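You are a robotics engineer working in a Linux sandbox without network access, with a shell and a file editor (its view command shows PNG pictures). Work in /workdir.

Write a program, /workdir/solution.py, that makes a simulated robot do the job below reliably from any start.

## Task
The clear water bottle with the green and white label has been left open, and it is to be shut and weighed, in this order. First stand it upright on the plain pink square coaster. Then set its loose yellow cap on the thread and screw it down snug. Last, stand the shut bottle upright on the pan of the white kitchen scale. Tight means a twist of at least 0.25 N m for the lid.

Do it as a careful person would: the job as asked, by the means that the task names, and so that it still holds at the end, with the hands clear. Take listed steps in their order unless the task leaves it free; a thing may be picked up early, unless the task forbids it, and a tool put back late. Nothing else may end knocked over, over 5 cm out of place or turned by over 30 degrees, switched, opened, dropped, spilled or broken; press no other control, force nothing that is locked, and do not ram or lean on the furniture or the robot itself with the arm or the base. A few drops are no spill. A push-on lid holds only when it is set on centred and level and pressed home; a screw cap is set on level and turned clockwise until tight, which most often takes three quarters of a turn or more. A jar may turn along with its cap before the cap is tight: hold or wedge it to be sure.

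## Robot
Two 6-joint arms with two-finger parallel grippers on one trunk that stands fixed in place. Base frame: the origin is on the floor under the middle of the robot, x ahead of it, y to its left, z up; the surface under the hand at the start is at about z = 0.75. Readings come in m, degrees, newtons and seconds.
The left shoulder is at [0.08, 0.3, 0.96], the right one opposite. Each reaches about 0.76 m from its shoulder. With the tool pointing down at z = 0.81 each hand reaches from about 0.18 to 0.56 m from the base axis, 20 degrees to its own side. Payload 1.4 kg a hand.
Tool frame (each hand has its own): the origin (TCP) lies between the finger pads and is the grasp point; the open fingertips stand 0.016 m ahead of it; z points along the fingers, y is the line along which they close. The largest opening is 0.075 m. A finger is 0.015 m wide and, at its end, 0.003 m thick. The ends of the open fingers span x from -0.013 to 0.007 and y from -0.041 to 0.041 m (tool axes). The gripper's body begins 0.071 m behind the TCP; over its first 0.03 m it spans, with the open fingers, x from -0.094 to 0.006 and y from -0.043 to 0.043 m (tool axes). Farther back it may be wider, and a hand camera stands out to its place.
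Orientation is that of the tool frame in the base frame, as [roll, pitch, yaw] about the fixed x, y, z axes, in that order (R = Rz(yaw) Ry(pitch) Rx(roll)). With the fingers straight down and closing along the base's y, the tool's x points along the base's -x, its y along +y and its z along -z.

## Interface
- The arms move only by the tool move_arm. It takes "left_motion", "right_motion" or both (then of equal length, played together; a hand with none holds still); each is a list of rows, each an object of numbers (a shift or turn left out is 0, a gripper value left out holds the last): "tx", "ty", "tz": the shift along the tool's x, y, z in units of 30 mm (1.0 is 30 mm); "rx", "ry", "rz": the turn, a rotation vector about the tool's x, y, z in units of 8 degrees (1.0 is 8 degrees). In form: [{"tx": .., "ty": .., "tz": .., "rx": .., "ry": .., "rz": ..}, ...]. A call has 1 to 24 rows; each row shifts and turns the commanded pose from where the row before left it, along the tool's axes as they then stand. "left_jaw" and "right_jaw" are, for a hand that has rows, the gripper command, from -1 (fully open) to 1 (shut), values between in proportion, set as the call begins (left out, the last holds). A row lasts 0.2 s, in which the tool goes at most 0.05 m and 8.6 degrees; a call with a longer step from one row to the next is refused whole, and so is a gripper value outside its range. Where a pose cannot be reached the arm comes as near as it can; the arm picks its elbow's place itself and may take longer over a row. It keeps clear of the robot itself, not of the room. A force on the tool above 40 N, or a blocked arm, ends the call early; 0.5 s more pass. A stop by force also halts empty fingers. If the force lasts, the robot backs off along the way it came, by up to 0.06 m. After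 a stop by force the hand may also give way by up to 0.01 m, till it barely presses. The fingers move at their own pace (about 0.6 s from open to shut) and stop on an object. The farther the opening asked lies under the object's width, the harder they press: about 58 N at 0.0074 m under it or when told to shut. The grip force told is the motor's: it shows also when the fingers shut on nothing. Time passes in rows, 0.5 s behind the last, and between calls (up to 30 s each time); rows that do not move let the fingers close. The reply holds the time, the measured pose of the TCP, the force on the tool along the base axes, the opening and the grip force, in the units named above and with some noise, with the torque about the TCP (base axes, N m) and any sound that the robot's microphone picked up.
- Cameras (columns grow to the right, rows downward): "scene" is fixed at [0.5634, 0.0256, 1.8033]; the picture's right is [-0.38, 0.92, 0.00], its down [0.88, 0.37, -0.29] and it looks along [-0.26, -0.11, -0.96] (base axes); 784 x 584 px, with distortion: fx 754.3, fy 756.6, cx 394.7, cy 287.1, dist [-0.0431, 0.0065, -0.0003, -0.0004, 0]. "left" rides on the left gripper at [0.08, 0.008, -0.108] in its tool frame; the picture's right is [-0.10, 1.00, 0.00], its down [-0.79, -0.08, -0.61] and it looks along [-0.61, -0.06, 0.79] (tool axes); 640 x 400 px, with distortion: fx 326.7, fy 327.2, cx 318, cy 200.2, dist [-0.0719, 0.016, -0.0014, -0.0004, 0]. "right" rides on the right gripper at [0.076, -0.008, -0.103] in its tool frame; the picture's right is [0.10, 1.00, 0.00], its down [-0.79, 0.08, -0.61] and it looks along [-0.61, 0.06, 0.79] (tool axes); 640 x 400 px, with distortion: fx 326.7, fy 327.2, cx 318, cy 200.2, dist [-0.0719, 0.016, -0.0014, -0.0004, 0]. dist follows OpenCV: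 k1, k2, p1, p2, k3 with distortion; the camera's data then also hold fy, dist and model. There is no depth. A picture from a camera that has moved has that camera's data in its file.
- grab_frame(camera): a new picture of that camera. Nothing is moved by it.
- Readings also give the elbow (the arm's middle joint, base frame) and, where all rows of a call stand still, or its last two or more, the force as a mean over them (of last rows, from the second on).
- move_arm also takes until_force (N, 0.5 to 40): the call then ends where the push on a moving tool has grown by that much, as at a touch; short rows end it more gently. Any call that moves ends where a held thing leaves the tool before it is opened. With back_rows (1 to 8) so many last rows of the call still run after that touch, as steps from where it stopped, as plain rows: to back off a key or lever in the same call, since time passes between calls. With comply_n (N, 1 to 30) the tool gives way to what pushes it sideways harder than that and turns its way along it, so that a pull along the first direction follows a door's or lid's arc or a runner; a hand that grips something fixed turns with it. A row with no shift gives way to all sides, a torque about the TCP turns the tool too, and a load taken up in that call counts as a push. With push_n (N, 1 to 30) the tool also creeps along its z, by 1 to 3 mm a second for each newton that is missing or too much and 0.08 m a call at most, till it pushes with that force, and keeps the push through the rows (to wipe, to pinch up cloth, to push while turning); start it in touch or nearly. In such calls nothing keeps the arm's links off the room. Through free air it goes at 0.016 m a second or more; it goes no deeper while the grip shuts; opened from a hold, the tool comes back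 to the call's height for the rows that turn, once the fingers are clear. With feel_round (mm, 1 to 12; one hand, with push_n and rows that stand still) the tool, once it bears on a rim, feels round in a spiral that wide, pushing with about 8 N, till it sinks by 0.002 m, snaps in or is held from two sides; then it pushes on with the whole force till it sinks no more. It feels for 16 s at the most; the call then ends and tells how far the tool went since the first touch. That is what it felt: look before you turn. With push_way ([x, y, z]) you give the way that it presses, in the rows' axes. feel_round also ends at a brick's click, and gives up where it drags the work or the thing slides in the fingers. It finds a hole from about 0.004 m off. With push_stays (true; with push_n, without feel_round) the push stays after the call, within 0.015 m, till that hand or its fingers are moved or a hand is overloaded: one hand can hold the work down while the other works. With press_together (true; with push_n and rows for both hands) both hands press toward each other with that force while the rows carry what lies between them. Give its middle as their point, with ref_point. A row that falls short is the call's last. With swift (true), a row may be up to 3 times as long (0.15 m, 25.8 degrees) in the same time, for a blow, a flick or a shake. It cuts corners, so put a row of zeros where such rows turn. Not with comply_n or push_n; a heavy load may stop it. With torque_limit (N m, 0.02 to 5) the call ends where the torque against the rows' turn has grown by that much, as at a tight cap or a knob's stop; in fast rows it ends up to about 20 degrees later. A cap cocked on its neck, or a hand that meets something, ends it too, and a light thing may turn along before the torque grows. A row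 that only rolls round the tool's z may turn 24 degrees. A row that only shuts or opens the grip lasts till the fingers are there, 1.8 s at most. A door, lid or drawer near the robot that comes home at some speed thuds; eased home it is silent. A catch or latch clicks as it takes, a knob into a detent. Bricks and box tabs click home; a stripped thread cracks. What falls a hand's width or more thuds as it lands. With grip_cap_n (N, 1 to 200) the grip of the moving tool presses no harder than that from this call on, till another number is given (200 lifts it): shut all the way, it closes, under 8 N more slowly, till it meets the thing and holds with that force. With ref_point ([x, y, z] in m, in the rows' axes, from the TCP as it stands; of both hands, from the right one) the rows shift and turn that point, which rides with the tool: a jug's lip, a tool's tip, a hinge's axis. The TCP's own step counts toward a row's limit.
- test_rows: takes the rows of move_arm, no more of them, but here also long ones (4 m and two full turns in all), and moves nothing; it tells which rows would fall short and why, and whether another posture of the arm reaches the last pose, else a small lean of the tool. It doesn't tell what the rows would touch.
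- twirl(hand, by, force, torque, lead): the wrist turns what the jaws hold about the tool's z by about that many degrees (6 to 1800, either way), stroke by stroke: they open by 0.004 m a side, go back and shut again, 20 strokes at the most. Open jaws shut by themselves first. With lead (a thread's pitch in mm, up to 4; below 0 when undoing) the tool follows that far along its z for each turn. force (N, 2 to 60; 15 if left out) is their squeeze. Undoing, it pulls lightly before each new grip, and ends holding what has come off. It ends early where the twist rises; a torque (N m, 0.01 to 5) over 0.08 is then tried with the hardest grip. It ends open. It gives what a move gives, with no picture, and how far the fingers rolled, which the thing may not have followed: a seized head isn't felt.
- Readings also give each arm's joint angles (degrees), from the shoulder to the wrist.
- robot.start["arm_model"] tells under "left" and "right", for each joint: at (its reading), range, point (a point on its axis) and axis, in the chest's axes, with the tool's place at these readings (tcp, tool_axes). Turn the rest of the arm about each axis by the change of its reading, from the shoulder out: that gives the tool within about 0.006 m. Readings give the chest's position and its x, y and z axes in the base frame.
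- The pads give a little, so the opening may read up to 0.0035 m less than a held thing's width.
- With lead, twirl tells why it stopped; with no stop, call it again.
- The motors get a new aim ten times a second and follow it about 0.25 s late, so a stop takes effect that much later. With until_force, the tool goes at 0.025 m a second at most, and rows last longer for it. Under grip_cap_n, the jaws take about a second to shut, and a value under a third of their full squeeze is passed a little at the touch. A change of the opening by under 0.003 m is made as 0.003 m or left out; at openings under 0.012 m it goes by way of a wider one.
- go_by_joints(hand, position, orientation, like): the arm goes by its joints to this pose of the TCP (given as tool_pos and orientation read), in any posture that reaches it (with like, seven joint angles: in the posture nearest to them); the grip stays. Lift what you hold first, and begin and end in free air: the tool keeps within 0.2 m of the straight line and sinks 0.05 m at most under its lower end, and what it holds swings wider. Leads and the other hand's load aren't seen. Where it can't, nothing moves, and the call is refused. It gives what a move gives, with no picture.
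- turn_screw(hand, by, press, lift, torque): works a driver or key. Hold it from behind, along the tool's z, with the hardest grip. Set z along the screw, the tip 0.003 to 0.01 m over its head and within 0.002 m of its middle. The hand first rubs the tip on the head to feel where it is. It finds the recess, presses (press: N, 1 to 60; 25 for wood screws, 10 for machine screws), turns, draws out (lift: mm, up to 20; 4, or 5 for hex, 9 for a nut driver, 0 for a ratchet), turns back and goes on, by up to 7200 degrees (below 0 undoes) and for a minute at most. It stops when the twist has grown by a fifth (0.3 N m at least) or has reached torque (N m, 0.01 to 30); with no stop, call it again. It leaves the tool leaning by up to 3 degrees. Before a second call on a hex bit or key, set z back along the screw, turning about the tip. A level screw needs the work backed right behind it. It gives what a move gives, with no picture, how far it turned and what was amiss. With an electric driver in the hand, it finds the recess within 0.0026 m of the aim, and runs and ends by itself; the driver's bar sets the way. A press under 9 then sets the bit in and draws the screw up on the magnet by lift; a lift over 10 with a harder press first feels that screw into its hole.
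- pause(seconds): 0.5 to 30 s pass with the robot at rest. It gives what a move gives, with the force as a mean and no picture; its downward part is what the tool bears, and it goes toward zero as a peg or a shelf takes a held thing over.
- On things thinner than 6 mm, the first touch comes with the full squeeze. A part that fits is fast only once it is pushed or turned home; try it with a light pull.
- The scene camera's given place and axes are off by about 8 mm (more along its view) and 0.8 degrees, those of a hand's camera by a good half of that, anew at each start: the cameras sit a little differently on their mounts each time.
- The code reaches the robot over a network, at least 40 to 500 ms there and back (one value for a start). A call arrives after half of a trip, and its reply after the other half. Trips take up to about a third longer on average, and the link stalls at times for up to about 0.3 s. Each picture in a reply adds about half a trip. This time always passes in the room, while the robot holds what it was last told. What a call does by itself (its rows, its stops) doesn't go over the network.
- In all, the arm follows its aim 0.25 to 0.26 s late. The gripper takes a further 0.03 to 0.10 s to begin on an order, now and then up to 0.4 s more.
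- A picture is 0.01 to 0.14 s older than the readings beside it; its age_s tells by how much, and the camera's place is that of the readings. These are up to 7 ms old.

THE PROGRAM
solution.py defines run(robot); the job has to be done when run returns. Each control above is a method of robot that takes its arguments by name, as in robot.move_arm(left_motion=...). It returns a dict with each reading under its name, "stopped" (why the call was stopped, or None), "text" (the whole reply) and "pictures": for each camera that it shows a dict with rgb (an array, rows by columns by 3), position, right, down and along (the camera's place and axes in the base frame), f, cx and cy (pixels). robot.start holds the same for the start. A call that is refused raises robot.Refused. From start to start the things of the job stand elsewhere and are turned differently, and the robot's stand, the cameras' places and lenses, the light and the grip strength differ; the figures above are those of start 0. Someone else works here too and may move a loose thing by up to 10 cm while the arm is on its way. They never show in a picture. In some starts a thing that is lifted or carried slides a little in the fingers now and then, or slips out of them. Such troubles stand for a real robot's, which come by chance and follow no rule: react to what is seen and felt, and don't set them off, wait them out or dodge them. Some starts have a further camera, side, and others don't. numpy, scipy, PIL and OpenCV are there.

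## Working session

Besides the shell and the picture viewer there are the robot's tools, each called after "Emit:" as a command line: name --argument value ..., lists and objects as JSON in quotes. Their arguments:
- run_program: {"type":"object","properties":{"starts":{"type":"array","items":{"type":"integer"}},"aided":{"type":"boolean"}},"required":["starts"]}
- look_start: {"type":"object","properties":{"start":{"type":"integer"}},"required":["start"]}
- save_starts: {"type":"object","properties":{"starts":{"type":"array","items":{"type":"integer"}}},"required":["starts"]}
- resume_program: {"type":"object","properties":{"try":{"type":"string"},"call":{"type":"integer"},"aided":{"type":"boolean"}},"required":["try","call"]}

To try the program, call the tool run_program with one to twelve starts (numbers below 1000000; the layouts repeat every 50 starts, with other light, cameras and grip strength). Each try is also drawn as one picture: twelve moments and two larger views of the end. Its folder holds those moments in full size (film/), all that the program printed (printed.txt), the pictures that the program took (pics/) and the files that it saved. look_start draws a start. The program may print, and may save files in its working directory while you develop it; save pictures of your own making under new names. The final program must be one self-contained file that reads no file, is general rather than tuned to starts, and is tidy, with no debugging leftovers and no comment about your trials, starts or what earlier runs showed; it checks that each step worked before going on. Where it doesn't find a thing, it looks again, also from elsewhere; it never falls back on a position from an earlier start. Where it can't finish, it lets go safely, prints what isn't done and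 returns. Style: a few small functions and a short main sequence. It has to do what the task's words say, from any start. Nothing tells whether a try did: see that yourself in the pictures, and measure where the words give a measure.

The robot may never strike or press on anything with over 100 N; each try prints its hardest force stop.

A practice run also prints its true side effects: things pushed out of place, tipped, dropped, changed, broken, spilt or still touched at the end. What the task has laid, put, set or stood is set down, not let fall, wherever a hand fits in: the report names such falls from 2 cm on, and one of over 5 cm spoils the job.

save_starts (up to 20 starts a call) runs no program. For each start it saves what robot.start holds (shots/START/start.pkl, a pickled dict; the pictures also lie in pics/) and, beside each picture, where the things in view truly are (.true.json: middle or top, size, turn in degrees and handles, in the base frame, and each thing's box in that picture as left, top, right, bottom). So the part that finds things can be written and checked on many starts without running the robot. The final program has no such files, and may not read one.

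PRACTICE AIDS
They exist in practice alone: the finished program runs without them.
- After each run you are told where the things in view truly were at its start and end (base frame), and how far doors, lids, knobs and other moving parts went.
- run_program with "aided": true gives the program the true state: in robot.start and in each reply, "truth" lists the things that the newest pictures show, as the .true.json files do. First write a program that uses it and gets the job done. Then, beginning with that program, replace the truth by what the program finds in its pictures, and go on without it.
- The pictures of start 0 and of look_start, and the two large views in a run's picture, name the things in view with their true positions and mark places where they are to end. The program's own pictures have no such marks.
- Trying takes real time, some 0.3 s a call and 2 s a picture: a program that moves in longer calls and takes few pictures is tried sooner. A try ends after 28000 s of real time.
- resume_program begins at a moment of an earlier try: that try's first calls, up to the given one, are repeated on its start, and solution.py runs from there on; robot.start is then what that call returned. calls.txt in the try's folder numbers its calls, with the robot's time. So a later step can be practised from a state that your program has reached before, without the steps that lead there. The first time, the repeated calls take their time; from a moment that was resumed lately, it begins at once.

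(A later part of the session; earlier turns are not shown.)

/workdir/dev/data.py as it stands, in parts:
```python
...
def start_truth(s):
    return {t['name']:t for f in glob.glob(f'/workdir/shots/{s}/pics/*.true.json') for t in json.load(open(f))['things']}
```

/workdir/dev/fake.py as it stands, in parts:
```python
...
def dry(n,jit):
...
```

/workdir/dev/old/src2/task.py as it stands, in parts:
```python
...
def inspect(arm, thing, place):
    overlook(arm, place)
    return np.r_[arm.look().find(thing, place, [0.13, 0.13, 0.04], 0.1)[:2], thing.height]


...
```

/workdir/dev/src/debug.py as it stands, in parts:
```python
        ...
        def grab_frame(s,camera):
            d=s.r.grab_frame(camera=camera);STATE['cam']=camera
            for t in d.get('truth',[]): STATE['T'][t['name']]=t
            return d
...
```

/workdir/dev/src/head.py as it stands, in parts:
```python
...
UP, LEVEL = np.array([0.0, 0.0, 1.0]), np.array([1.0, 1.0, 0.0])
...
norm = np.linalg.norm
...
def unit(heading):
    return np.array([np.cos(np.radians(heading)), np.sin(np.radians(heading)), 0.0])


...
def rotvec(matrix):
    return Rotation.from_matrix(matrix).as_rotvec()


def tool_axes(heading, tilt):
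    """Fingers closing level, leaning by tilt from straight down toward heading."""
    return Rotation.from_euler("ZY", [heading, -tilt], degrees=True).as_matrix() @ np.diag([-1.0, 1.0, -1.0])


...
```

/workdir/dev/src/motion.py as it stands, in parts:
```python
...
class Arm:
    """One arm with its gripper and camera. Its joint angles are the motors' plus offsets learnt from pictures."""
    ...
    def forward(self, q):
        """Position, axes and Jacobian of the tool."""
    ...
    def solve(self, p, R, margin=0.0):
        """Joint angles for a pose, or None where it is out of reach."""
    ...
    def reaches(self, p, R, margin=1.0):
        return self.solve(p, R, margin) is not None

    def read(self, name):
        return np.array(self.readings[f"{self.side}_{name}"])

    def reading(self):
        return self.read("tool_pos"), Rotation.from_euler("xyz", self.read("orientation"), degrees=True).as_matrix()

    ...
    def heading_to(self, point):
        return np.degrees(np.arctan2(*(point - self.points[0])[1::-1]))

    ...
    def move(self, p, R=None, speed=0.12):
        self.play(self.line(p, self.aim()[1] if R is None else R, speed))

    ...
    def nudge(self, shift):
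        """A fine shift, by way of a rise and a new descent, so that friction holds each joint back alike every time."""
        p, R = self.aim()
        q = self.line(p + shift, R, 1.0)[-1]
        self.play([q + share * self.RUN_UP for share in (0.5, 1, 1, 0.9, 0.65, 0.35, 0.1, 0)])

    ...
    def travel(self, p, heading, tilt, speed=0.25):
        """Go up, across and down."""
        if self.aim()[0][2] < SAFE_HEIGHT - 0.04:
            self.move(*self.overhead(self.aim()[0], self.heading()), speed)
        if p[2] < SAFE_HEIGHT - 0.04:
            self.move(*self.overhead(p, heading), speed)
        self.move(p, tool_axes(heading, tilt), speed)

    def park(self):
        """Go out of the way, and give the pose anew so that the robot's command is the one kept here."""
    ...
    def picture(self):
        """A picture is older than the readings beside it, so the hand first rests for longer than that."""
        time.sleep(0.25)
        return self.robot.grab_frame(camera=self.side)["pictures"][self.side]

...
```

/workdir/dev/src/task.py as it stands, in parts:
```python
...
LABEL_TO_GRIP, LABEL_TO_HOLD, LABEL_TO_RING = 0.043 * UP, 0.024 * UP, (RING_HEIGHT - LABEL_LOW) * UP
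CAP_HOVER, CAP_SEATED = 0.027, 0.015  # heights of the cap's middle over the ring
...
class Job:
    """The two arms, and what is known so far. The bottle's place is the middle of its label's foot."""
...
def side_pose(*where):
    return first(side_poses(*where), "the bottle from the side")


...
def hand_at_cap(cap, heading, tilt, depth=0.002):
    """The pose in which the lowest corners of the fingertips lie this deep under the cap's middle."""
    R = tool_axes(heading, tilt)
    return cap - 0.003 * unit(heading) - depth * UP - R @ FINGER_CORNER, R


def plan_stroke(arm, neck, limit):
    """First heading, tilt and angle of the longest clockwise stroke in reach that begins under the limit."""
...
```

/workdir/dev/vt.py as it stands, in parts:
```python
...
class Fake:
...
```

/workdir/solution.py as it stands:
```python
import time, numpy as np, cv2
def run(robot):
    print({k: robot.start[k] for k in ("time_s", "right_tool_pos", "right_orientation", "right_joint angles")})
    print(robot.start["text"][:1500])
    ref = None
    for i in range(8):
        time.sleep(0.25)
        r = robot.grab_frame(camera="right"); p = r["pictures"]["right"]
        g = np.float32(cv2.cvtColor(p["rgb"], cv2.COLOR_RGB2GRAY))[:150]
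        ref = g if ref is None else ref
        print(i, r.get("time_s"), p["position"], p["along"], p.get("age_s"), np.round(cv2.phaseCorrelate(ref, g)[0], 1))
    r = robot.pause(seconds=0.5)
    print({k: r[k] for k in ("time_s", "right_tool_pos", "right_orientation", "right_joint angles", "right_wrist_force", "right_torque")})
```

Emit:
resume_program --try "044_start201" --call 13

```text
start 201: the program ran to its end; ended at 33 s after 9 calls; force stops 0; side effects: none; picture: runs/045_start201/film.png
truly, at the start (base frame, m): water bottle middle [0.681, 0.06, 0.856], turned -51.0 degrees; pink pulp coaster middle [0.478, 0.065, 0.751], turned -114.0 degrees; kitchen scale pan top [0.551, -0.2, 0.768], turned -90.0 degrees; kitchen scale tare button middle [0.447, -0.255, 0.769], slid to -0.0 (shut 0.0, open 0.002); lid middle [0.533, 0.27, 0.756], turned -90.0 degrees; pink cards in an open sleeve middle [0.42, -0.45, 0.751], turned -90.0 degrees; kitchen scale middle [0.533, -0.2, 0.759], turned -90.0 degrees; right bench drawer middle [0.528, -0.264, 0.63], slid to 0.0 (shut 0.0, open 0.36); sponge middle [0.65, 0.215, 0.766]; middle bench drawer middle [0.528, 0.351, 0.63], slid to 0.0 (shut 0.0, open 0.36); rough cream art board middle [0.655, 0.36, 0.751], turned -88.0 degrees; blue wave gift box lid middle [0.64, -0.49, 0.779], turned -88.0 degrees; blue wave gift box middle [0.64, -0.49, 0.77], turned -88.0 degrees; blank art board middle [0.66, 0.51, 0.751], turned -92.0 degrees
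truly, at the end (base frame, m): water bottle middle [0.681, 0.06, 0.856], turned -51.0 degrees; pink pulp coaster middle [0.478, 0.065, 0.751], turned -114.0 degrees; kitchen scale pan top [0.551, -0.2, 0.768], turned -90.0 degrees; kitchen scale middle [0.533, -0.2, 0.759], turned -90.0 degrees; sponge middle [0.65, 0.215, 0.766]; lid middle [0.533, 0.27, 0.756], turned -90.0 degrees; right bench drawer middle [0.528, -0.264, 0.63], slid to 0.0 (shut 0.0, open 0.36)
truly, parts that move: kitchen scale tare button slides from 0 (shut) to 2 (open) mm: -0 at the start, -0 to -0 on the way, -0 at the end; right bench drawer slides from 0 (shut) to 360 (open) mm: 0 at the start, 0 to 0 on the way, 0 at the end; middle bench drawer slides from 0 (shut) to 360 (open) mm: 0 at the start, 0 to 0 on the way, 0 at the end
{'time_s': 24.4, 'right_tool_pos': [0.5374, -0.0314, 1.0419], 'right_orientation': [179.7, 36.9, -150.6], 'right_joint angles': [29.3, 51.3, 0.0, 19.9, 71.9, 89.6, -0.1]}
time_s: 24.4
left_tool_pos: [0.2597, 0.5008, 1.0378]
left_orientation: [-180.0, 26.8, -169.8]
left_wrist_force: [0.1, 0.8, -0.7]
left_torque: [0.03, 0.03, 0.02]
left_finger_gap: 0.075
left_finger_force: 0.1
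left_joint angles: [-49.8, -8.3, 0.0, 99.7, 67.4, 73.3, -36.4]
left_elbow: [0.0481, 0.286, 1.221]
right_tool_pos: [0.5374, -0.0314, 1.0419]
right_orientation: [179.7, 36.9, -150.6]
right_wrist_force: [-4.7, -3.1, -2.7]
right_torque: [0.04, -0.08, -0.03]
right_finger_gap: 0.075
right_finger_force: 0.1
right_joint angles: [29.3, 51.3, 0.0, 19.9, 71.9, 89.6, -0.1]
right_elbow: [0.257, -0.1891, 1.125]
right joints allow a turn about the tool's z of: [120.0, -120.0]
chest position: [0.0, -0.0002, 0.9601]
chest axes: [[1.0, 0.0, 0.0], [0.0, 1.0, 0.0], [0.0, 0.0, 1.0]]
head pan, tilt: [1.3, 57.4]
0 None [ 0.429  -0.1014  1.0828] [ 0.8075  0.5291 -0.2606] 0.086 [-0. -0.]
1 None [ 0.4275 -0.102   1.0797] [ 0.802   0.526  -0.2829] 0.113 [ 0.1 -4.5]
2 None [ 0.4257 -0.103   1.0713] [ 0.7902  0.5198 -0.3245] 0.106 [  3.8 -27.7]
3 None [ 0.4257 -0.1029  1.0713] [ 0.7902  0.5199 -0.3244] 0.086 [  3.7 -27.7]
4 None [ 0.4257 -0.1029  1.0712] [ 0.7901  0.5199 -0.3245] 0.093 [  3.7 -27.7]
5 None [ 0.4257 -0.1029  1.0712] [ 0.7901  0.52   -0.3246] 0.109 [  3.7 -27.6]
6 None [ 0.4256 -0.1028  1.0711] [ 0.79    0.52   -0.3248] 0.102 [  3.6 -27.6]
7 None [ 0.4256 -0.1028  1.0711] [ 0.7899  0.5201 -0.3249] 0.092 [  3.6 -27.5]
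{'time_s': 32.8, 'right_tool_pos': [0.531, -0.0346, 1.0249], 'right_orientation': [179.7, 33.3, -150.5], 'right_joint angles': [29.3, 51.3, 0.0, 22.9, 72.5, 89.6, -0.1], 'right_wrist_force': [-17.5, -11.7, -11.9], 'right_torque': [0.08, -0.1, -0.03]}
```

```bash
cd /workdir/runs/045_start201; ls pics film; python3 -c "
from PIL import Image
import glob
fs=sorted(glob.glob('pics/0*_right.png'))[-8:][:4]+sorted(glob.glob('film/*'))[-2:]
print(fs)
W=Image.new('RGB',(1280,1200))
for i,f in enumerate(fs):
    im=Image.open(f);im.thumbnail((640,400));W.paste(im,(640*(i%2),400*(i//2)))
W.save('/tmp/v201.png')"
```

```text
film:
00_0s.png
01_6s.png
02_6s.png
03_14s.png
04_14s.png
05_19s.png
06_19s.png
07_24s.png
08_24s.png
09_29s.png
10_29s.png
11_33s.png

pics:
019_right.json
019_right.png
020_right.json
020_right.png
021_right.json
021_right.png
022_right.json
022_right.png
023_right.json
023_right.png
024_right.json
024_right.png
026_right.json
026_right.png
027_right.json
027_right.png
['pics/019_right.png', 'pics/020_right.png', 'pics/021_right.png', 'pics/022_right.png', 'film/10_29s.png', 'film/11_33s.png']
```

View /tmp/v201.png

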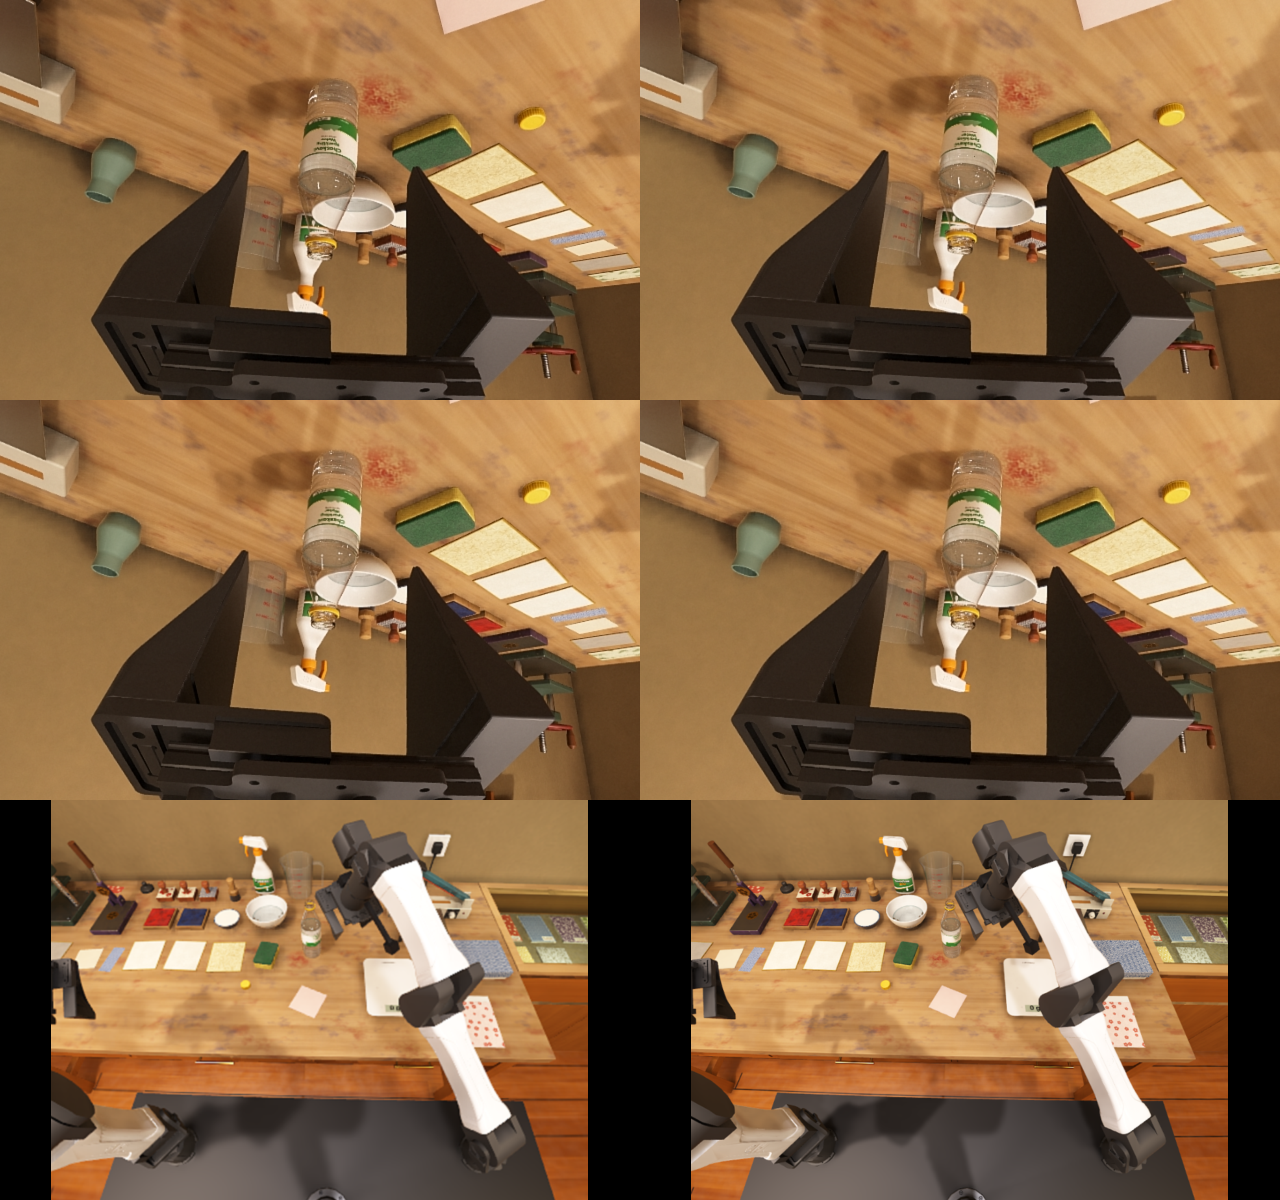

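```bash
cd /workdir/dev; cat > src/settle.py <<'E'


def run(robot):
    job = Job(robot)
    arm = job.right
    def probe(name):
        ref = None; out = []
        q0 = arm.read("joint angles")
        for i in range(3):
            p = arm.picture()
            g = np.float32(cv2.cvtColor(p["rgb"], cv2.COLOR_RGB2GRAY))[:150]
            if ref is None: ref, a0 = g, p["along"][2]
            else: out.append(f"pic {np.degrees(-cv2.phaseCorrelate(ref, g)[0][1] / 327):+.1f} read {np.degrees(p['along'][2] - a0):+.1f}")
            if i == 1: robot.pause(seconds=2)
        r = robot.pause(seconds=0.5)
        print(name, "cmd", np.degrees(arm.q).round(1), "read", q0, "->", np.round(np.array(r["right_joint angles"]) - q0, 1), r["right_wrist_force"], out)
    for r, tilt in ((0.535, 36), (0.525, 36), (0.51, 36), (0.48, 36), (0.42, 36), (0.535, 36), (0.47, 22), (0.3, 22)):
        arm.park()
        try:
            arm.travel(np.r_[arm.points[0][:2], 1.04] + r * unit(30), 30, tilt)
            probe(f"{r} {tilt}")
        except Trouble as e: print(r, e)
E
bash build.sh head.py vision.py motion.py task.py settle.py; cat build.sh; tail -3 ../solution.py
```

```text
cd /workdir/dev/src; cat "$@" > /workdir/solution.py; python3 -m py_compile /workdir/solution.py
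            arm.travel(np.r_[arm.points[0][:2], 1.04] + r * unit(30), 30, tilt)
            probe(f"{r} {tilt}")
        except Trouble as e: print(r, e)
```

Emit:
resume_program --try "044_start201" --call 0

```text
refused: call: 1 to 248 in that try
```

Emit:
resume_program --try "044_start201" --call 1

```text
start 201: the program crashed; ended at 1 s after 0 calls; force stops 0; side effects: none; picture: runs/046_start201/film.png
truly, at the start (base frame, m): water bottle middle [0.681, 0.06, 0.856], turned -51.0 degrees; pink pulp coaster middle [0.478, 0.065, 0.751], turned -114.0 degrees; kitchen scale pan top [0.551, -0.2, 0.768], turned -90.0 degrees; kitchen scale tare button middle [0.447, -0.255, 0.769], slid to -0.0 (shut 0.0, open 0.002); lid middle [0.533, 0.27, 0.756], turned -90.0 degrees; pink cards in an open sleeve middle [0.42, -0.45, 0.751], turned -90.0 degrees; kitchen scale middle [0.533, -0.2, 0.759], turned -90.0 degrees; right bench drawer middle [0.528, -0.264, 0.63], slid to 0.0 (shut 0.0, open 0.36); sponge middle [0.65, 0.215, 0.766]; middle bench drawer middle [0.528, 0.351, 0.63], slid to 0.0 (shut 0.0, open 0.36); rough cream art board middle [0.655, 0.36, 0.751], turned -88.0 degrees; blue wave gift box lid middle [0.64, -0.49, 0.779], turned -88.0 degrees; blue wave gift box middle [0.64, -0.49, 0.77], turned -88.0 degrees; blank art board middle [0.66, 0.51, 0.751], turned -92.0 degrees
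truly, at the end (base frame, m): water bottle middle [0.681, 0.06, 0.856], turned -51.0 degrees; pink pulp coaster middle [0.478, 0.065, 0.751], turned -114.0 degrees; kitchen scale pan top [0.551, -0.2, 0.768], turned -90.0 degrees; kitchen scale tare button middle [0.447, -0.255, 0.769], slid to -0.0 (shut 0.0, open 0.002); lid middle [0.533, 0.27, 0.756], turned -90.0 degrees; pink cards in an open sleeve middle [0.42, -0.45, 0.751], turned -90.0 degrees; kitchen scale middle [0.533, -0.2, 0.759], turned -90.0 degrees; right bench drawer middle [0.528, -0.264, 0.63], slid to 0.0 (shut 0.0, open 0.36); sponge middle [0.65, 0.215, 0.766]; middle bench drawer middle [0.528, 0.351, 0.63], slid to 0.0 (shut 0.0, open 0.36); rough cream art board middle [0.655, 0.36, 0.751], turned -88.0 degrees; blue wave gift box lid middle [0.64, -0.49, 0.779], turned -88.0 degrees; blue wave gift box middle [0.64, -0.49, 0.77], turned -88.0 degrees; blank art board middle [0.66, 0.51, 0.751], turned -92.0 degrees
truly, parts that move: kitchen scale tare button slides from 0 (shut) to 2 (open) mm: -0 at the start, -0 to -0 on the way, -0 at the end; right bench drawer slides from 0 (shut) to 360 (open) mm: 0 at the start, 0 to 0 on the way, 0 at the end; middle bench drawer slides from 0 (shut) to 360 (open) mm: 0 at the start, 0 to 0 on the way, 0 at the end
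Traceback (most recent call last):
  File "solution.py", line 941, in run
    job = Job(robot)
  File "solution.py", line 524, in __init__
    self.robot, self.left, self.right = robot, Arm(robot, "left", readings), Arm(robot, "right", readings)
                                                                             ~~~^^^^^^^^^^^^^^^^^^^^^^^^^^
  File "solution.py", line 329, in __init__
    picture = robot.start["pictures"][side]
              ~~~~~~~~~~~~~~~~~~~~~~~^^^^^^
KeyError: 'right'
```

```bash
cd /workdir/dev; sed -i 's/^    job = Job(robot)$/    robot.start["pictures"] = {s: robot.grab_frame(camera=s)["pictures"][s] for s in ("left", "right")}\n    job = Job(robot)/' src/settle.py; bash build.sh head.py vision.py motion.py task.py settle.py
```

```text
(no output)
```

Emit:
resume_program --try "044_start201" --call 1

```text
start 201: the program ran to its end; ended at 136 s after 67 calls; force stops 0; side effects: none; picture: runs/047_start201/film.png
truly, at the start (base frame, m): water bottle middle [0.681, 0.06, 0.856], turned -51.0 degrees; pink pulp coaster middle [0.478, 0.065, 0.751], turned -114.0 degrees; kitchen scale pan top [0.551, -0.2, 0.768], turned -90.0 degrees; kitchen scale tare button middle [0.447, -0.255, 0.769], slid to -0.0 (shut 0.0, open 0.002); lid middle [0.533, 0.27, 0.756], turned -90.0 degrees; pink cards in an open sleeve middle [0.42, -0.45, 0.751], turned -90.0 degrees; kitchen scale middle [0.533, -0.2, 0.759], turned -90.0 degrees; right bench drawer middle [0.528, -0.264, 0.63], slid to 0.0 (shut 0.0, open 0.36); sponge middle [0.65, 0.215, 0.766]; middle bench drawer middle [0.528, 0.351, 0.63], slid to 0.0 (shut 0.0, open 0.36); rough cream art board middle [0.655, 0.36, 0.751], turned -88.0 degrees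; blue wave gift box lid middle [0.64, -0.49, 0.779], turned -88.0 degrees; blue wave gift box middle [0.64, -0.49, 0.77], turned -88.0 degrees; blank art board middle [0.66, 0.51, 0.751], turned -92.0 degrees
truly, at the end (base frame, m): water bottle middle [0.681, 0.06, 0.856], turned -51.0 degrees; pink pulp coaster middle [0.478, 0.065, 0.751], turned -114.0 degrees; kitchen scale pan top [0.551, -0.2, 0.768], turned -90.0 degrees; lid middle [0.533, 0.27, 0.756], turned -90.0 degrees; sponge middle [0.65, 0.215, 0.766]; middle bench drawer middle [0.528, 0.351, 0.63], slid to 0.0 (shut 0.0, open 0.36); rough cream art board middle [0.655, 0.36, 0.751], turned -88.0 degrees; kitchen scale tare button middle [0.447, -0.255, 0.769], slid to -0.0 (shut 0.0, open 0.002); kitchen scale middle [0.533, -0.2, 0.759], turned -90.0 degrees; blank art board middle [0.66, 0.51, 0.751], turned -92.0 degrees; pink cards in an open sleeve middle [0.42, -0.45, 0.751], turned -90.0 degrees
truly, parts that move: kitchen scale tare button slides from 0 (shut) to 2 (open) mm: -0 at the start, -0 to -0 on the way, -0 at the end; right bench drawer slides from 0 (shut) to 360 (open) mm: 0 at the start, 0 to 0 on the way, 0 at the end; middle bench drawer slides from 0 (shut) to 360 (open) mm: 0 at the start, 0 to 0 on the way, 0 at the end
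0.535 36 cmd [30.  43.4 34.9 65.7 90.  -0. ] read [30.  42.7  0.  37.2 64.7 89.8 -0.1] -> [ 0.   0.   0.  -0.3  0.  -0.1  0. ] [-6.5, -4.0, -4.6] ['pic +0.0 read +0.0', 'pic +0.1 read +0.1']
0.525 36 cmd [30.  38.8 43.1 62.2 90.  -0. ] read [29.9 38.9  0.  42.9 62.5 89.9  0. ] -> [ 0.   0.   0.  -0.3  0.  -0.1  0. ] [-6.7, -4.4, -4.6] ['pic +0.0 read +0.0', 'pic +0.1 read +0.0']
0.51 36 cmd [30.  33.3 52.1 58.6 90.  -0. ] read [29.8 33.8  0.  51.7 58.6 89.7  0. ] -> [ 0.   0.2  0.  -0.4  0.2  0.  -0.1] [-4.8, -3.8, -3.6] ['pic +0.0 read +0.0', 'pic +0.0 read +0.0']
0.48 36 cmd [30.  24.4 65.6 54.  90.  -0. ] read [30.1 24.6  0.  65.3 54.  90.2 -0.1] -> [ 0.   0.   0.  -0.1  0.   0.   0. ] [-4.6, -3.1, -3.2] ['pic +0.0 read +0.0', 'pic +0.0 read +0.0']
0.42 36 cmd [30.   9.9 84.8 49.4 90.  -0. ] read [30.   9.6  0.  85.  48.8 90.2  0.1] -> [ 0.   0.   0.  -0.1  0.   0.   0. ] [-2.5, -2.5, -2.3] ['pic +0.0 read +0.0', 'pic +0.0 read +0.0']
0.535 36 cmd [30.  43.4 34.9 65.7 90.  -0. ] read [30.2 42.6  0.  37.2 64.7 89.9  0. ] -> [ 0.1  0.   0.  -0.3  0.1  0.   0. ] [-7.1, -5.0, -4.6] ['pic +0.0 read +0.0', 'pic +0.1 read +0.1']
0.47 22 cmd [30.  44.5 28.  85.5 90.  -0. ] read [30.  44.2  0.  27.3 80.6 89.8  0.1] -> [ 0.1  0.3  0.  -0.3 -0.8  0.   0. ] [-7.6, -5.0, -7.3] ['pic +5.2 read +0.4', 'pic +5.2 read +0.5']
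0.3 22 cmd [30.  -3.3 94.4 67.  90.  -0. ] read [30.5 -3.   0.  94.5 66.  90.5  0.3] -> [ 0.   0.   0.  -0.1  0.   0.   0. ] [-2.3, -1.5, -2.3] ['pic -0.0 read +0.0', 'pic +0.0 read +0.0']
```

```bash
cd /workdir/dev; cat > src/settle.py <<'E'


def run(robot):
    robot.start["pictures"] = {s: robot.grab_frame(camera=s)["pictures"][s] for s in ("left", "right")}
    job = Job(robot)
    arm = job.right
    def probe(name):
        ref = None; out = []
        q0 = arm.read("joint angles")[arm.JOINTS]
        fk = arm.forward(np.radians(q0))
        gap = (fk[0] - arm.reading()[0]) * 1000, np.degrees(rotvec(arm.reading()[1].T @ fk[1]))
        short = "short" in arm.readings["text"]
        for i in range(2):
            p = arm.picture()
            g = np.float32(cv2.cvtColor(p["rgb"], cv2.COLOR_RGB2GRAY))[:150]
            if ref is None: ref, a0 = g, p["along"][2]; r = robot.pause(seconds=2.5)
            else: out = f"pic {np.degrees(-cv2.phaseCorrelate(ref, g)[0][1] / 327):+.1f} read {np.degrees(p['along'][2] - a0):+.1f}"
        print(name, "cmd", np.degrees(arm.q)[1:4].round(0), "lag", (q0 - np.degrees(arm.q))[1:4].round(1), "then", np.round(np.array(r["right_joint angles"])[arm.JOINTS] - q0, 1)[1:4], "fk", gap[0].round(0), gap[1].round(1)[1], out, short)
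    arm.park()
    for z, elbow, wrist in ((1.04, 20, 80), (1.04, 20, 70), (1.04, 20, 55), (1.04, 28, 80), (1.04, 28, 70), (1.04, 36, 80), (1.04, 50, 80), (1.04, 50, 85), (1.04, 80, 82), (.97, 20, 78), (.97, 28, 78), (.97, 20, 65), (.97, 36, 75)):
        qs = [np.radians([30, a, elbow, wrist, 90, 0]) for a in np.arange(-20, 80, 0.25)]
        q = min(qs, key=lambda q: abs(arm.forward(q)[0][2] - z))
        p, R, _ = arm.forward(q)
        try:
            arm.move(np.r_[p[:2], 1.04] - 0.12 * unit(30), tool_axes(30, 33), 0.25)
            arm.move(p, R, 0.25)
            probe(f"{z}")
        except Trouble as e: print(z, elbow, wrist, e)
E
bash build.sh head.py vision.py motion.py task.py settle.py
```

```text
(no output)
```

Emit:
resume_program --try "044_start201" --call 1

```text
start 201: the program ran to its end; ended at 128 s after 70 calls; force stops 0; side effects: none; picture: runs/048_start201/film.png
truly, at the start (base frame, m): water bottle middle [0.681, 0.06, 0.856], turned -51.0 degrees; pink pulp coaster middle [0.478, 0.065, 0.751], turned -114.0 degrees; kitchen scale pan top [0.551, -0.2, 0.768], turned -90.0 degrees; kitchen scale tare button middle [0.447, -0.255, 0.769], slid to -0.0 (shut 0.0, open 0.002); lid middle [0.533, 0.27, 0.756], turned -90.0 degrees; pink cards in an open sleeve middle [0.42, -0.45, 0.751], turned -90.0 degrees; kitchen scale middle [0.533, -0.2, 0.759], turned -90.0 degrees; right bench drawer middle [0.528, -0.264, 0.63], slid to 0.0 (shut 0.0, open 0.36); sponge middle [0.65, 0.215, 0.766]; middle bench drawer middle [0.528, 0.351, 0.63], slid to 0.0 (shut 0.0, open 0.36); rough cream art board middle [0.655, 0.36, 0.751], turned -88.0 degrees; blue wave gift box lid middle [0.64, -0.49, 0.779],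 turned -88.0 degrees; blue wave gift box middle [0.64, -0.49, 0.77], turned -88.0 degrees; blank art board middle [0.66, 0.51, 0.751], turned -92.0 degrees
truly, at the end (base frame, m): water bottle middle [0.681, 0.06, 0.856], turned -51.0 degrees; pink pulp coaster middle [0.478, 0.065, 0.751], turned -114.0 degrees; kitchen scale pan top [0.551, -0.2, 0.768], turned -90.0 degrees; lid middle [0.533, 0.27, 0.756], turned -90.0 degrees; kitchen scale middle [0.533, -0.2, 0.759], turned -90.0 degrees; sponge middle [0.65, 0.215, 0.766]; middle bench drawer middle [0.528, 0.351, 0.63], slid to 0.0 (shut 0.0, open 0.36); rough cream art board middle [0.655, 0.36, 0.751], turned -88.0 degrees; blank art board middle [0.66, 0.51, 0.751], turned -92.0 degrees; right bench drawer middle [0.528, -0.264, 0.63], slid to 0.0 (shut 0.0, open 0.36)
truly, parts that move: kitchen scale tare button slides from 0 (shut) to 2 (open) mm: -0 at the start, -0 to -0 on the way, -0 at the end; right bench drawer slides from 0 (shut) to 360 (open) mm: 0 at the start, 0 to 0 on the way, 0 at the end; middle bench drawer slides from 0 (shut) to 360 (open) mm: 0 at the start, 0 to 0 on the way, 0 at the end
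1.04 cmd [50. 20. 80.] lag [-2.5  4.2 -2.6] then [ 0.1 -0.3  0.3] fk [ 0. -1.  0.] -0.0 pic +7.9 read -0.5 False
1.04 cmd [52. 20. 70.] lag [-4.9  9.3 -5.5] then [ 0.2 -0.3  0.7] fk [ 0. -1.  1.] -0.1 pic +4.5 read +0.4 False
1.04 cmd [55. 20. 55.] lag [-0.8  0.9 -0.9] then [-1.   3.3 -1.2] fk [-0.  0.  0.] -0.0 pic +8.4 read -0.9 False
1.04 cmd [45. 28. 80.] lag [ 0.4 -0.8 -0.2] then [-0.1  0.  -0.5] fk [-0.  0.  0.] -0.1 pic +5.5 read +0.5 False
1.04 cmd [47. 28. 70.] lag [-0.5  0.2 -0.7] then [0.1 0.  0.6] fk [ 0. -0.  0.] -0.0 pic +7.3 read +0.5 False
1.04 cmd [40. 36. 80.] lag [-0.5  0.6 -0.9] then [ 1.  -1.6  1.5] fk [-0.  0.  0.] 0.1 pic +1.8 read +0.4 False
1.04 cmd [31. 50. 80.] lag [ 0.5 -0.6  0.6] then [ 0.  -0.5  0.1] fk [-0. -0. -0.] 0.1 pic +0.5 read +0.3 False
1.04 cmd [31. 50. 85.] lag [-0.8  1.9 -0.7] then [ 0.  -0.2  0. ] fk [-0.  0. -0.] -0.0 pic +0.0 read +0.0 False
1.04 cmd [ 9. 80. 82.] lag [0.1 0.1 0.2] then [0.1 0.  0. ] fk [-0. -0.  0.] -0.1 pic +0.0 read +0.0 False
0.97 cmd [58. 20. 78.] lag [-2.6  4.3 -3.1] then [-0.1  0.2  0.9] fk [-0.  0.  0.] 0.1 pic +9.0 read -0.7 False
0.97 cmd [54. 28. 78.] lag [-0.7  0.3 -0.5] then [-0.1  0.   0.6] fk [ 0. -1.  0.] -0.0 pic +6.7 read +0.4 False
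0.97 cmd [60. 20. 65.] lag [ 1.2 -3.3  1.1] then [0.1 1.6 0.6] fk [-0.  0.  0.] -0.0 pic +5.1 read -1.0 False
0.97 cmd [49. 36. 75.] lag [-0.9  0.8 -0.7] then [ 0.  -0.2  0.6] fk [ 0. -0.  0.] -0.0 pic +1.5 read +0.4 False
```

```bash
cd /workdir/dev; cat > src/settle.py <<'E'


def run(robot):
    robot.start["pictures"] = {s: robot.grab_frame(camera=s)["pictures"][s] for s in ("left", "right")}
    job = Job(robot)
    arm = job.right
    def probe(name, n=6):
        gs, al = [], []
        t0 = arm.readings["time_s"]
        for i in range(n):
            p = robot.grab_frame(camera="right")["pictures"]["right"]
            gs.append(np.float32(cv2.cvtColor(p["rgb"], cv2.COLOR_RGB2GRAY))[:150]); al.append(p["along"][2])
            time.sleep(0.1 * i)
        r = robot.pause(seconds=0.5)
        print(name, "T", round(r["time_s"] - t0, 1), "pic", [round(float(np.degrees(-cv2.phaseCorrelate(gs[-1], g)[0][1] / 327)), 1) for g in gs], "read", np.degrees(np.array(al) - al[-1]).round(1))
    arm.park()
    for z, elbow, wrist, speed, back in ((1.04, 20, 70, .25, .12), (1.04, 20, 70, .06, .06), (1.04, 20, 70, .02, .02), (1.04, 30, 70, .06, .06), (.87, 15, 15, .06, .06)):
        qs = [np.radians([30 if z > .9 else 0, a, elbow, wrist, 90, 0]) for a in np.arange(-20, 100, 0.25)]
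        q = min(qs, key=lambda q: abs(arm.forward(q)[0][2] - z))
        p, R, _ = arm.forward(q)
        h = np.degrees(q[0])
        try:
            if z < .9:
                arm.park(); q = np.radians([0, 0, elbow, 0, 90, 0]); p = np.array([0.0, -0.3, 0.93]); R = tool_axes(0, 80)
                p[0] = max(x for x in np.arange(0.5, 0.9, 0.002) if arm.reaches(np.r_[x, p[1:]], R, 0.8)); p[1:] = -0.3, 1.0
                p[0] = max(x for x in np.arange(0.5, 0.9, 0.002) if arm.reaches(np.r_[x, p[1:]], R, 0.8))
                arm.move(p - 0.2 * unit(0) + 0.04 * UP, tool_axes(0, 60), 0.2)
            arm.move(p - back * unit(h), R, 0.1)
            robot.pause(seconds=2)
            arm.move(p, R, speed)
            probe(f"{z} {np.degrees(arm.q[1:4]).round()} {speed}")
            if speed == .06 and z > .9:
                arm.nudge(np.zeros(3)); probe("  nudge", 4)
        except Trouble as e: print(z, elbow, wrist, e)
E
bash build.sh head.py vision.py motion.py task.py settle.py
```

```text
(no output)
```

Emit:
resume_program --try "044_start201" --call 1

```text
start 201: the program ran to its end; ended at 106 s after 70 calls; force stops 0; side effects: none; picture: runs/049_start201/film.png
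truly, at the start (base frame, m): water bottle middle [0.681, 0.06, 0.856], turned -51.0 degrees; pink pulp coaster middle [0.478, 0.065, 0.751], turned -114.0 degrees; kitchen scale pan top [0.551, -0.2, 0.768], turned -90.0 degrees; kitchen scale tare button middle [0.447, -0.255, 0.769], slid to -0.0 (shut 0.0, open 0.002); lid middle [0.533, 0.27, 0.756], turned -90.0 degrees; pink cards in an open sleeve middle [0.42, -0.45, 0.751], turned -90.0 degrees; kitchen scale middle [0.533, -0.2, 0.759], turned -90.0 degrees; right bench drawer middle [0.528, -0.264, 0.63], slid to 0.0 (shut 0.0, open 0.36); sponge middle [0.65, 0.215, 0.766]; middle bench drawer middle [0.528, 0.351, 0.63], slid to 0.0 (shut 0.0, open 0.36); rough cream art board middle [0.655, 0.36, 0.751], turned -88.0 degrees; blue wave gift box lid middle [0.64, -0.49, 0.779], turned -88.0 degrees; blue wave gift box middle [0.64, -0.49, 0.77], turned -88.0 degrees; blank art board middle [0.66, 0.51, 0.751], turned -92.0 degrees
truly, at the end (base frame, m): water bottle middle [0.681, 0.06, 0.856], turned -51.0 degrees; pink pulp coaster middle [0.478, 0.065, 0.751], turned -114.0 degrees; kitchen scale pan top [0.551, -0.2, 0.768], turned -90.0 degrees; sealer arm middle [0.9, -0.377, 0.894], turned to -28.0 degrees (shut -28.0, open 0.0); sleeve sealer middle [0.832, -0.38, 0.791], turned -90.0 degrees; lid middle [0.533, 0.27, 0.756], turned -90.0 degrees; sealer timer dial middle [0.855, -0.465, 0.774], turned to -60.0 degrees (shut -60.0, open 60.0); blue wave gift box lid middle [0.64, -0.49, 0.779], turned -88.0 degrees; blue wave gift box middle [0.64, -0.49, 0.77], turned -88.0 degrees; sponge middle [0.65, 0.215, 0.766]; middle bench drawer middle [0.528, 0.351, 0.63], slid to 0.0 (shut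 0.0, open 0.36); sleeve sealer cord middle [1.031, -0.419, 0.783]; rough cream art board middle [0.655, 0.36, 0.751], turned -88.0 degrees; kitchen scale middle [0.533, -0.2, 0.759], turned -90.0 degrees; green bud vase middle [1.035, -0.15, 0.8], turned -90.0 degrees; sleeve sealer plug middle [1.088, -0.41, 0.91], turned -90.0 degrees
truly, parts that move: kitchen scale tare button slides from 0 (shut) to 2 (open) mm: -0 at the start, -0 to -0 on the way, -0 at the end; right bench drawer slides from 0 (shut) to 360 (open) mm: 0 at the start, 0 to 0 on the way, 0 at the end; middle bench drawer slides from 0 (shut) to 360 (open) mm: 0 at the start, 0 to 0 on the way, 0 at the end; sealer arm turns from -28 (shut) to 0 (open) degrees: -28 at the start, -28 to -28 on the way, -28 at the end; sealer timer dial turns from -60 (shut) to 60 (open) degrees: -60 at the start, -60 to -60 on the way, -60 at the end
1.04 [52. 20. 70.] 0.25 T 6.5 pic [-6.7, -10.4, -4.3, -0.0, -0.0, -0.0] read [ 1.1 -0.4 -0.4 -0.  -0.   0. ]
1.04 [52. 20. 70.] 0.06 T 6.6 pic [-7.9, -3.6, -0.0, -0.0, -0.0, -0.0] read [-0.2 -0.4 -0.  -0.  -0.   0. ]
  nudge T 4.4 pic [-0.0, -0.0, -0.0, -0.0] read [-0. -0. -0.  0.]
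1.04 [52. 20. 70.] 0.02 T 6.5 pic [-6.6, -1.4, 0.0, 0.0, 0.0, -0.0] read [0.5 0.5 0.  0.  0.  0. ]
1.04 [46. 30. 70.] 0.06 T 6.6 pic [-1.6, -0.1, -0.0, -0.0, -0.0, -0.0] read [-0.4 -0.  -0.  -0.  -0.   0. ]
  nudge T 4.4 pic [-0.0, -0.0, -0.0, -0.0] read [-0. -0. -0.  0.]
0.87 [75. 15. 10.] 0.06 T 6.9 pic [7.3, 2.8, -1.9, -0.1, -0.0, -0.0] read [11.  10.6  5.8  0.2 -0.   0. ]
```

```bash
cd /workdir/dev; cat > elbows.py <<'E'
import fake,sys,inspect,collections
from fake import *
def one(n):
    rec=collections.defaultdict(lambda:180)
    play=Arm.play
    def p(s,path):
        names=[f.function for f in inspect.stack(0)[1:8]]
        name=next(x for x in names if x not in('move','travel','nudge','swing','move_toward','p'))
        if 'travel' in names and abs(s.forward(path[-1])[0][2]-1.05)<1e-3: name='(overhead)'
        rec[name]=min(rec[name],np.degrees(path[-1][2]));play(s,path)
    Arm.play=p;r=dry(n,0);Arm.play=play
    return n,r,dict(rec)
if __name__=='__main__':
    if len(sys.argv)>1: Arm.SPARE[2]=np.radians(float(sys.argv[1]))
    from multiprocessing import Pool
    with Pool(2) as Q: R=Q.map(one,range(50))
    by=collections.defaultdict(list)
    for n,r,rec in R:
        if r: print(r)
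        for k,v in rec.items():
            if v<36: by[k].append(f'{n}:{v:.0f}')
    for k,v in by.items(): print(k,len(v),' '.join(v))
E
python3 elbows.py; echo; python3 elbows.py 30
```

```text
(overhead) 20 6:32 10:30 12:28 17:31 22:28 23:35 25:25 27:27 29:25 30:24 31:30 32:36 34:29 35:29 36:24 39:20 40:18 44:29 47:31 48:22
look_from 5 7:33 15:26 21:27 27:36 48:33

look_from 3 7:33 27:36 48:33
(overhead) 7 22:36 23:35 27:34 32:36 40:34 47:34 48:34
```

```bash
cd /workdir/dev; cat > far.py <<'E'
from vt import *
exec(open('/workdir/dev/src/task.py').read())
np.set_printoptions(precision=3)
job=Job(Fake(47));a=job.left
C=sorted(((norm(np.array(start_truth(n)['pink pulp coaster']['centre'][:2])-[.08,.3]),n,start_truth(n)['pink pulp coaster']['centre'][:2]) for n in range(50)),reverse=True)[:6]
for sp in (15,30,33):
    Arm.SPARE[2]=np.radians(sp)
    for d,n,c in C:
        s=''
        for out in (0,.01,.02,.03,.04,.05):
            b=np.r_[c,.8135]+out*unit(a.heading_to(np.r_[c,0]))
            try:
                h,t,ang=plan_stroke(a,b+LABEL_TO_RING,side_pose(job.right,b)[0]-50)
                el=min(np.degrees(a.solve(*hand_at_cap(b+LABEL_TO_RING+CAP_HOVER*UP,x,t))[2]) for x in (h,h-ang))
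                s+=f' | t{t} a{ang:.0f} e{el:.0f}'
            except Trouble: s+=' | --'
        print(sp,n,round(d,3),s)
E
python3 far.py
```

```text
15 47 0.596  | t50 a30 e45 | t50 a25 e43 | -- | -- | -- | --
15 32 0.59  | t45 a40 e40 | t50 a60 e40 | t50 a40 e43 | t50 a20 e42 | -- | --
15 4 0.55  | t45 a50 e43 | t45 a40 e43 | t50 a45 e44 | t50 a40 e44 | t50 a35 e44 | t50 a30 e42
15 28 0.529  | t35 a40 e43 | t40 a50 e44 | t40 a45 e42 | t45 a45 e45 | t45 a40 e44 | t50 a45 e46
15 48 0.521  | t40 a50 e41 | t40 a45 e41 | t45 a45 e40 | t45 a40 e41 | t50 a45 e40 | t50 a40 e42
15 40 0.518  | t35 a50 e43 | t35 a40 e44 | t40 a50 e44 | t40 a40 e42 | t45 a45 e46 | t45 a40 e45
30 47 0.596  | t50 a30 e45 | t50 a25 e43 | -- | -- | -- | --
30 32 0.59  | t50 a60 e47 | t50 a50 e46 | t50 a40 e43 | t50 a20 e42 | -- | --
30 4 0.55  | t45 a50 e43 | t45 a40 e43 | t50 a45 e44 | t50 a40 e44 | t50 a35 e44 | t50 a30 e42
30 28 0.529  | t35 a40 e43 | t40 a50 e44 | t40 a45 e42 | t45 a45 e45 | t45 a40 e44 | t50 a45 e46
30 48 0.521  | t40 a45 e48 | t40 a40 e47 | t45 a40 e48 | t45 a40 e41 | t50 a40 e49 | t50 a40 e42
30 40 0.518  | t35 a50 e43 | t35 a40 e44 | t40 a50 e44 | t40 a40 e42 | t45 a45 e46 | t45 a40 e45
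33 47 0.596  | t50 a30 e45 | t50 a25 e43 | -- | -- | -- | --
33 32 0.59  | t50 a60 e47 | t50 a50 e46 | t50 a40 e43 | t50 a20 e42 | -- | --
33 4 0.55  | t45 a50 e43 | t45 a40 e43 | t50 a45 e44 | t50 a40 e44 | t50 a35 e44 | t50 a30 e42
33 28 0.529  | t35 a40 e43 | t40 a50 e44 | t40 a40 e46 | t45 a45 e45 | t45 a40 e44 | t50 a45 e46
33 48 0.521  | t40 a45 e48 | t40 a40 e47 | t45 a40 e48 | t50 a45 e47 | t50 a40 e49 | t50 a35 e50
33 40 0.518  | t35 a50 e43 | t35 a40 e44 | t40 a50 e44 | t45 a50 e46 | t45 a45 e46 | t45 a40 e45
```

```bash
cd /workdir/dev; cat > far2.py <<'E'
from vt import *
exec(open('/workdir/dev/src/task.py').read())
np.set_printoptions(precision=3)
job=Job(Fake(47));a=job.left
Arm.SPARE[2]=np.radians(33)
for n in (47,32):
  c=start_truth(n)['pink pulp coaster']['centre'][:2];print(n,c)
  for out in (0,.01,.02,.03,.04,.05):
    b=np.r_[c,.8135]+out*unit(a.heading_to(np.r_[c,0]));neck=b+LABEL_TO_RING
    sp=side_pose(job.right,b)
    hs=a.heading_to(neck)+np.arange(-45,46,5)
    f=lambda sh,m:''.join('#' if a.reaches(*hand_at_cap(neck+sh,h,50),m) else '.' for h in hs)
    print(out,'right',np.round(sp),'to',round(a.heading_to(neck)),''.join('<' if h<sp[0]-50 else ' ' for h in hs),f(.01*UP,.7),f(.04*UP+.008*unit(a.heading_to(neck)),.7),f(.035*UP,.3))
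E
python3 far2.py; grep -l "" /workdir/runs/*start47/printed.txt /workdir/runs/*start32/printed.txt
```

```text
47 [0.621, 0.05]
0 right [32. 76.] to -24 <<<<<<<<<<<         ..###############.. ....###########.... ..###############..
0.01 right [31. 76.] to -24 <<<<<<<<<<<         ..###############.. .....#########..... ...#############...
0.02 right [31. 76.] to -24 <<<<<<<<<<          ....###########.... ........###........ .....#########.....
0.03 right [30. 76.] to -24 <<<<<<<<<<          .....#########..... ................... .......#####.......
0.04 right [29. 76.] to -24 <<<<<<<<<<          .......#####....... ................... ...................
0.05 right [29. 76.] to -24 <<<<<<<<<<          ................... ................... ...................
32 [0.471, -0.142]
0 right [61. 76.] to -47 <<<<<<<<<<<<<<<<<<< .#################. ...#############... .#################.
0.01 right [60. 76.] to -47 <<<<<<<<<<<<<<<<<<< ..###############.. ....###########.... ..###############..
0.02 right [59. 76.] to -47 <<<<<<<<<<<<<<<<<<< ..###############.. .....#########..... ...#############...
0.03 right [58. 76.] to -47 <<<<<<<<<<<<<<<<<<< ....###########.... .......#####....... .....#########.....
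0.04 right [56. 76.] to -47 <<<<<<<<<<<<<<<<<<< .....#########..... ................... .......#####.......
0.05 right [50. 76.] to -47 <<<<<<<<<<<<<<<<<<< .......#####....... ................... ...................
/workdir/runs/040_start47/printed.txt
/workdir/runs/012_start32/printed.txt
/workdir/runs/021_start32/printed.txt
/workdir/runs/022_start32/printed.txt
/workdir/runs/025_start32/printed.txt
/workdir/runs/026_start32/printed.txt
```

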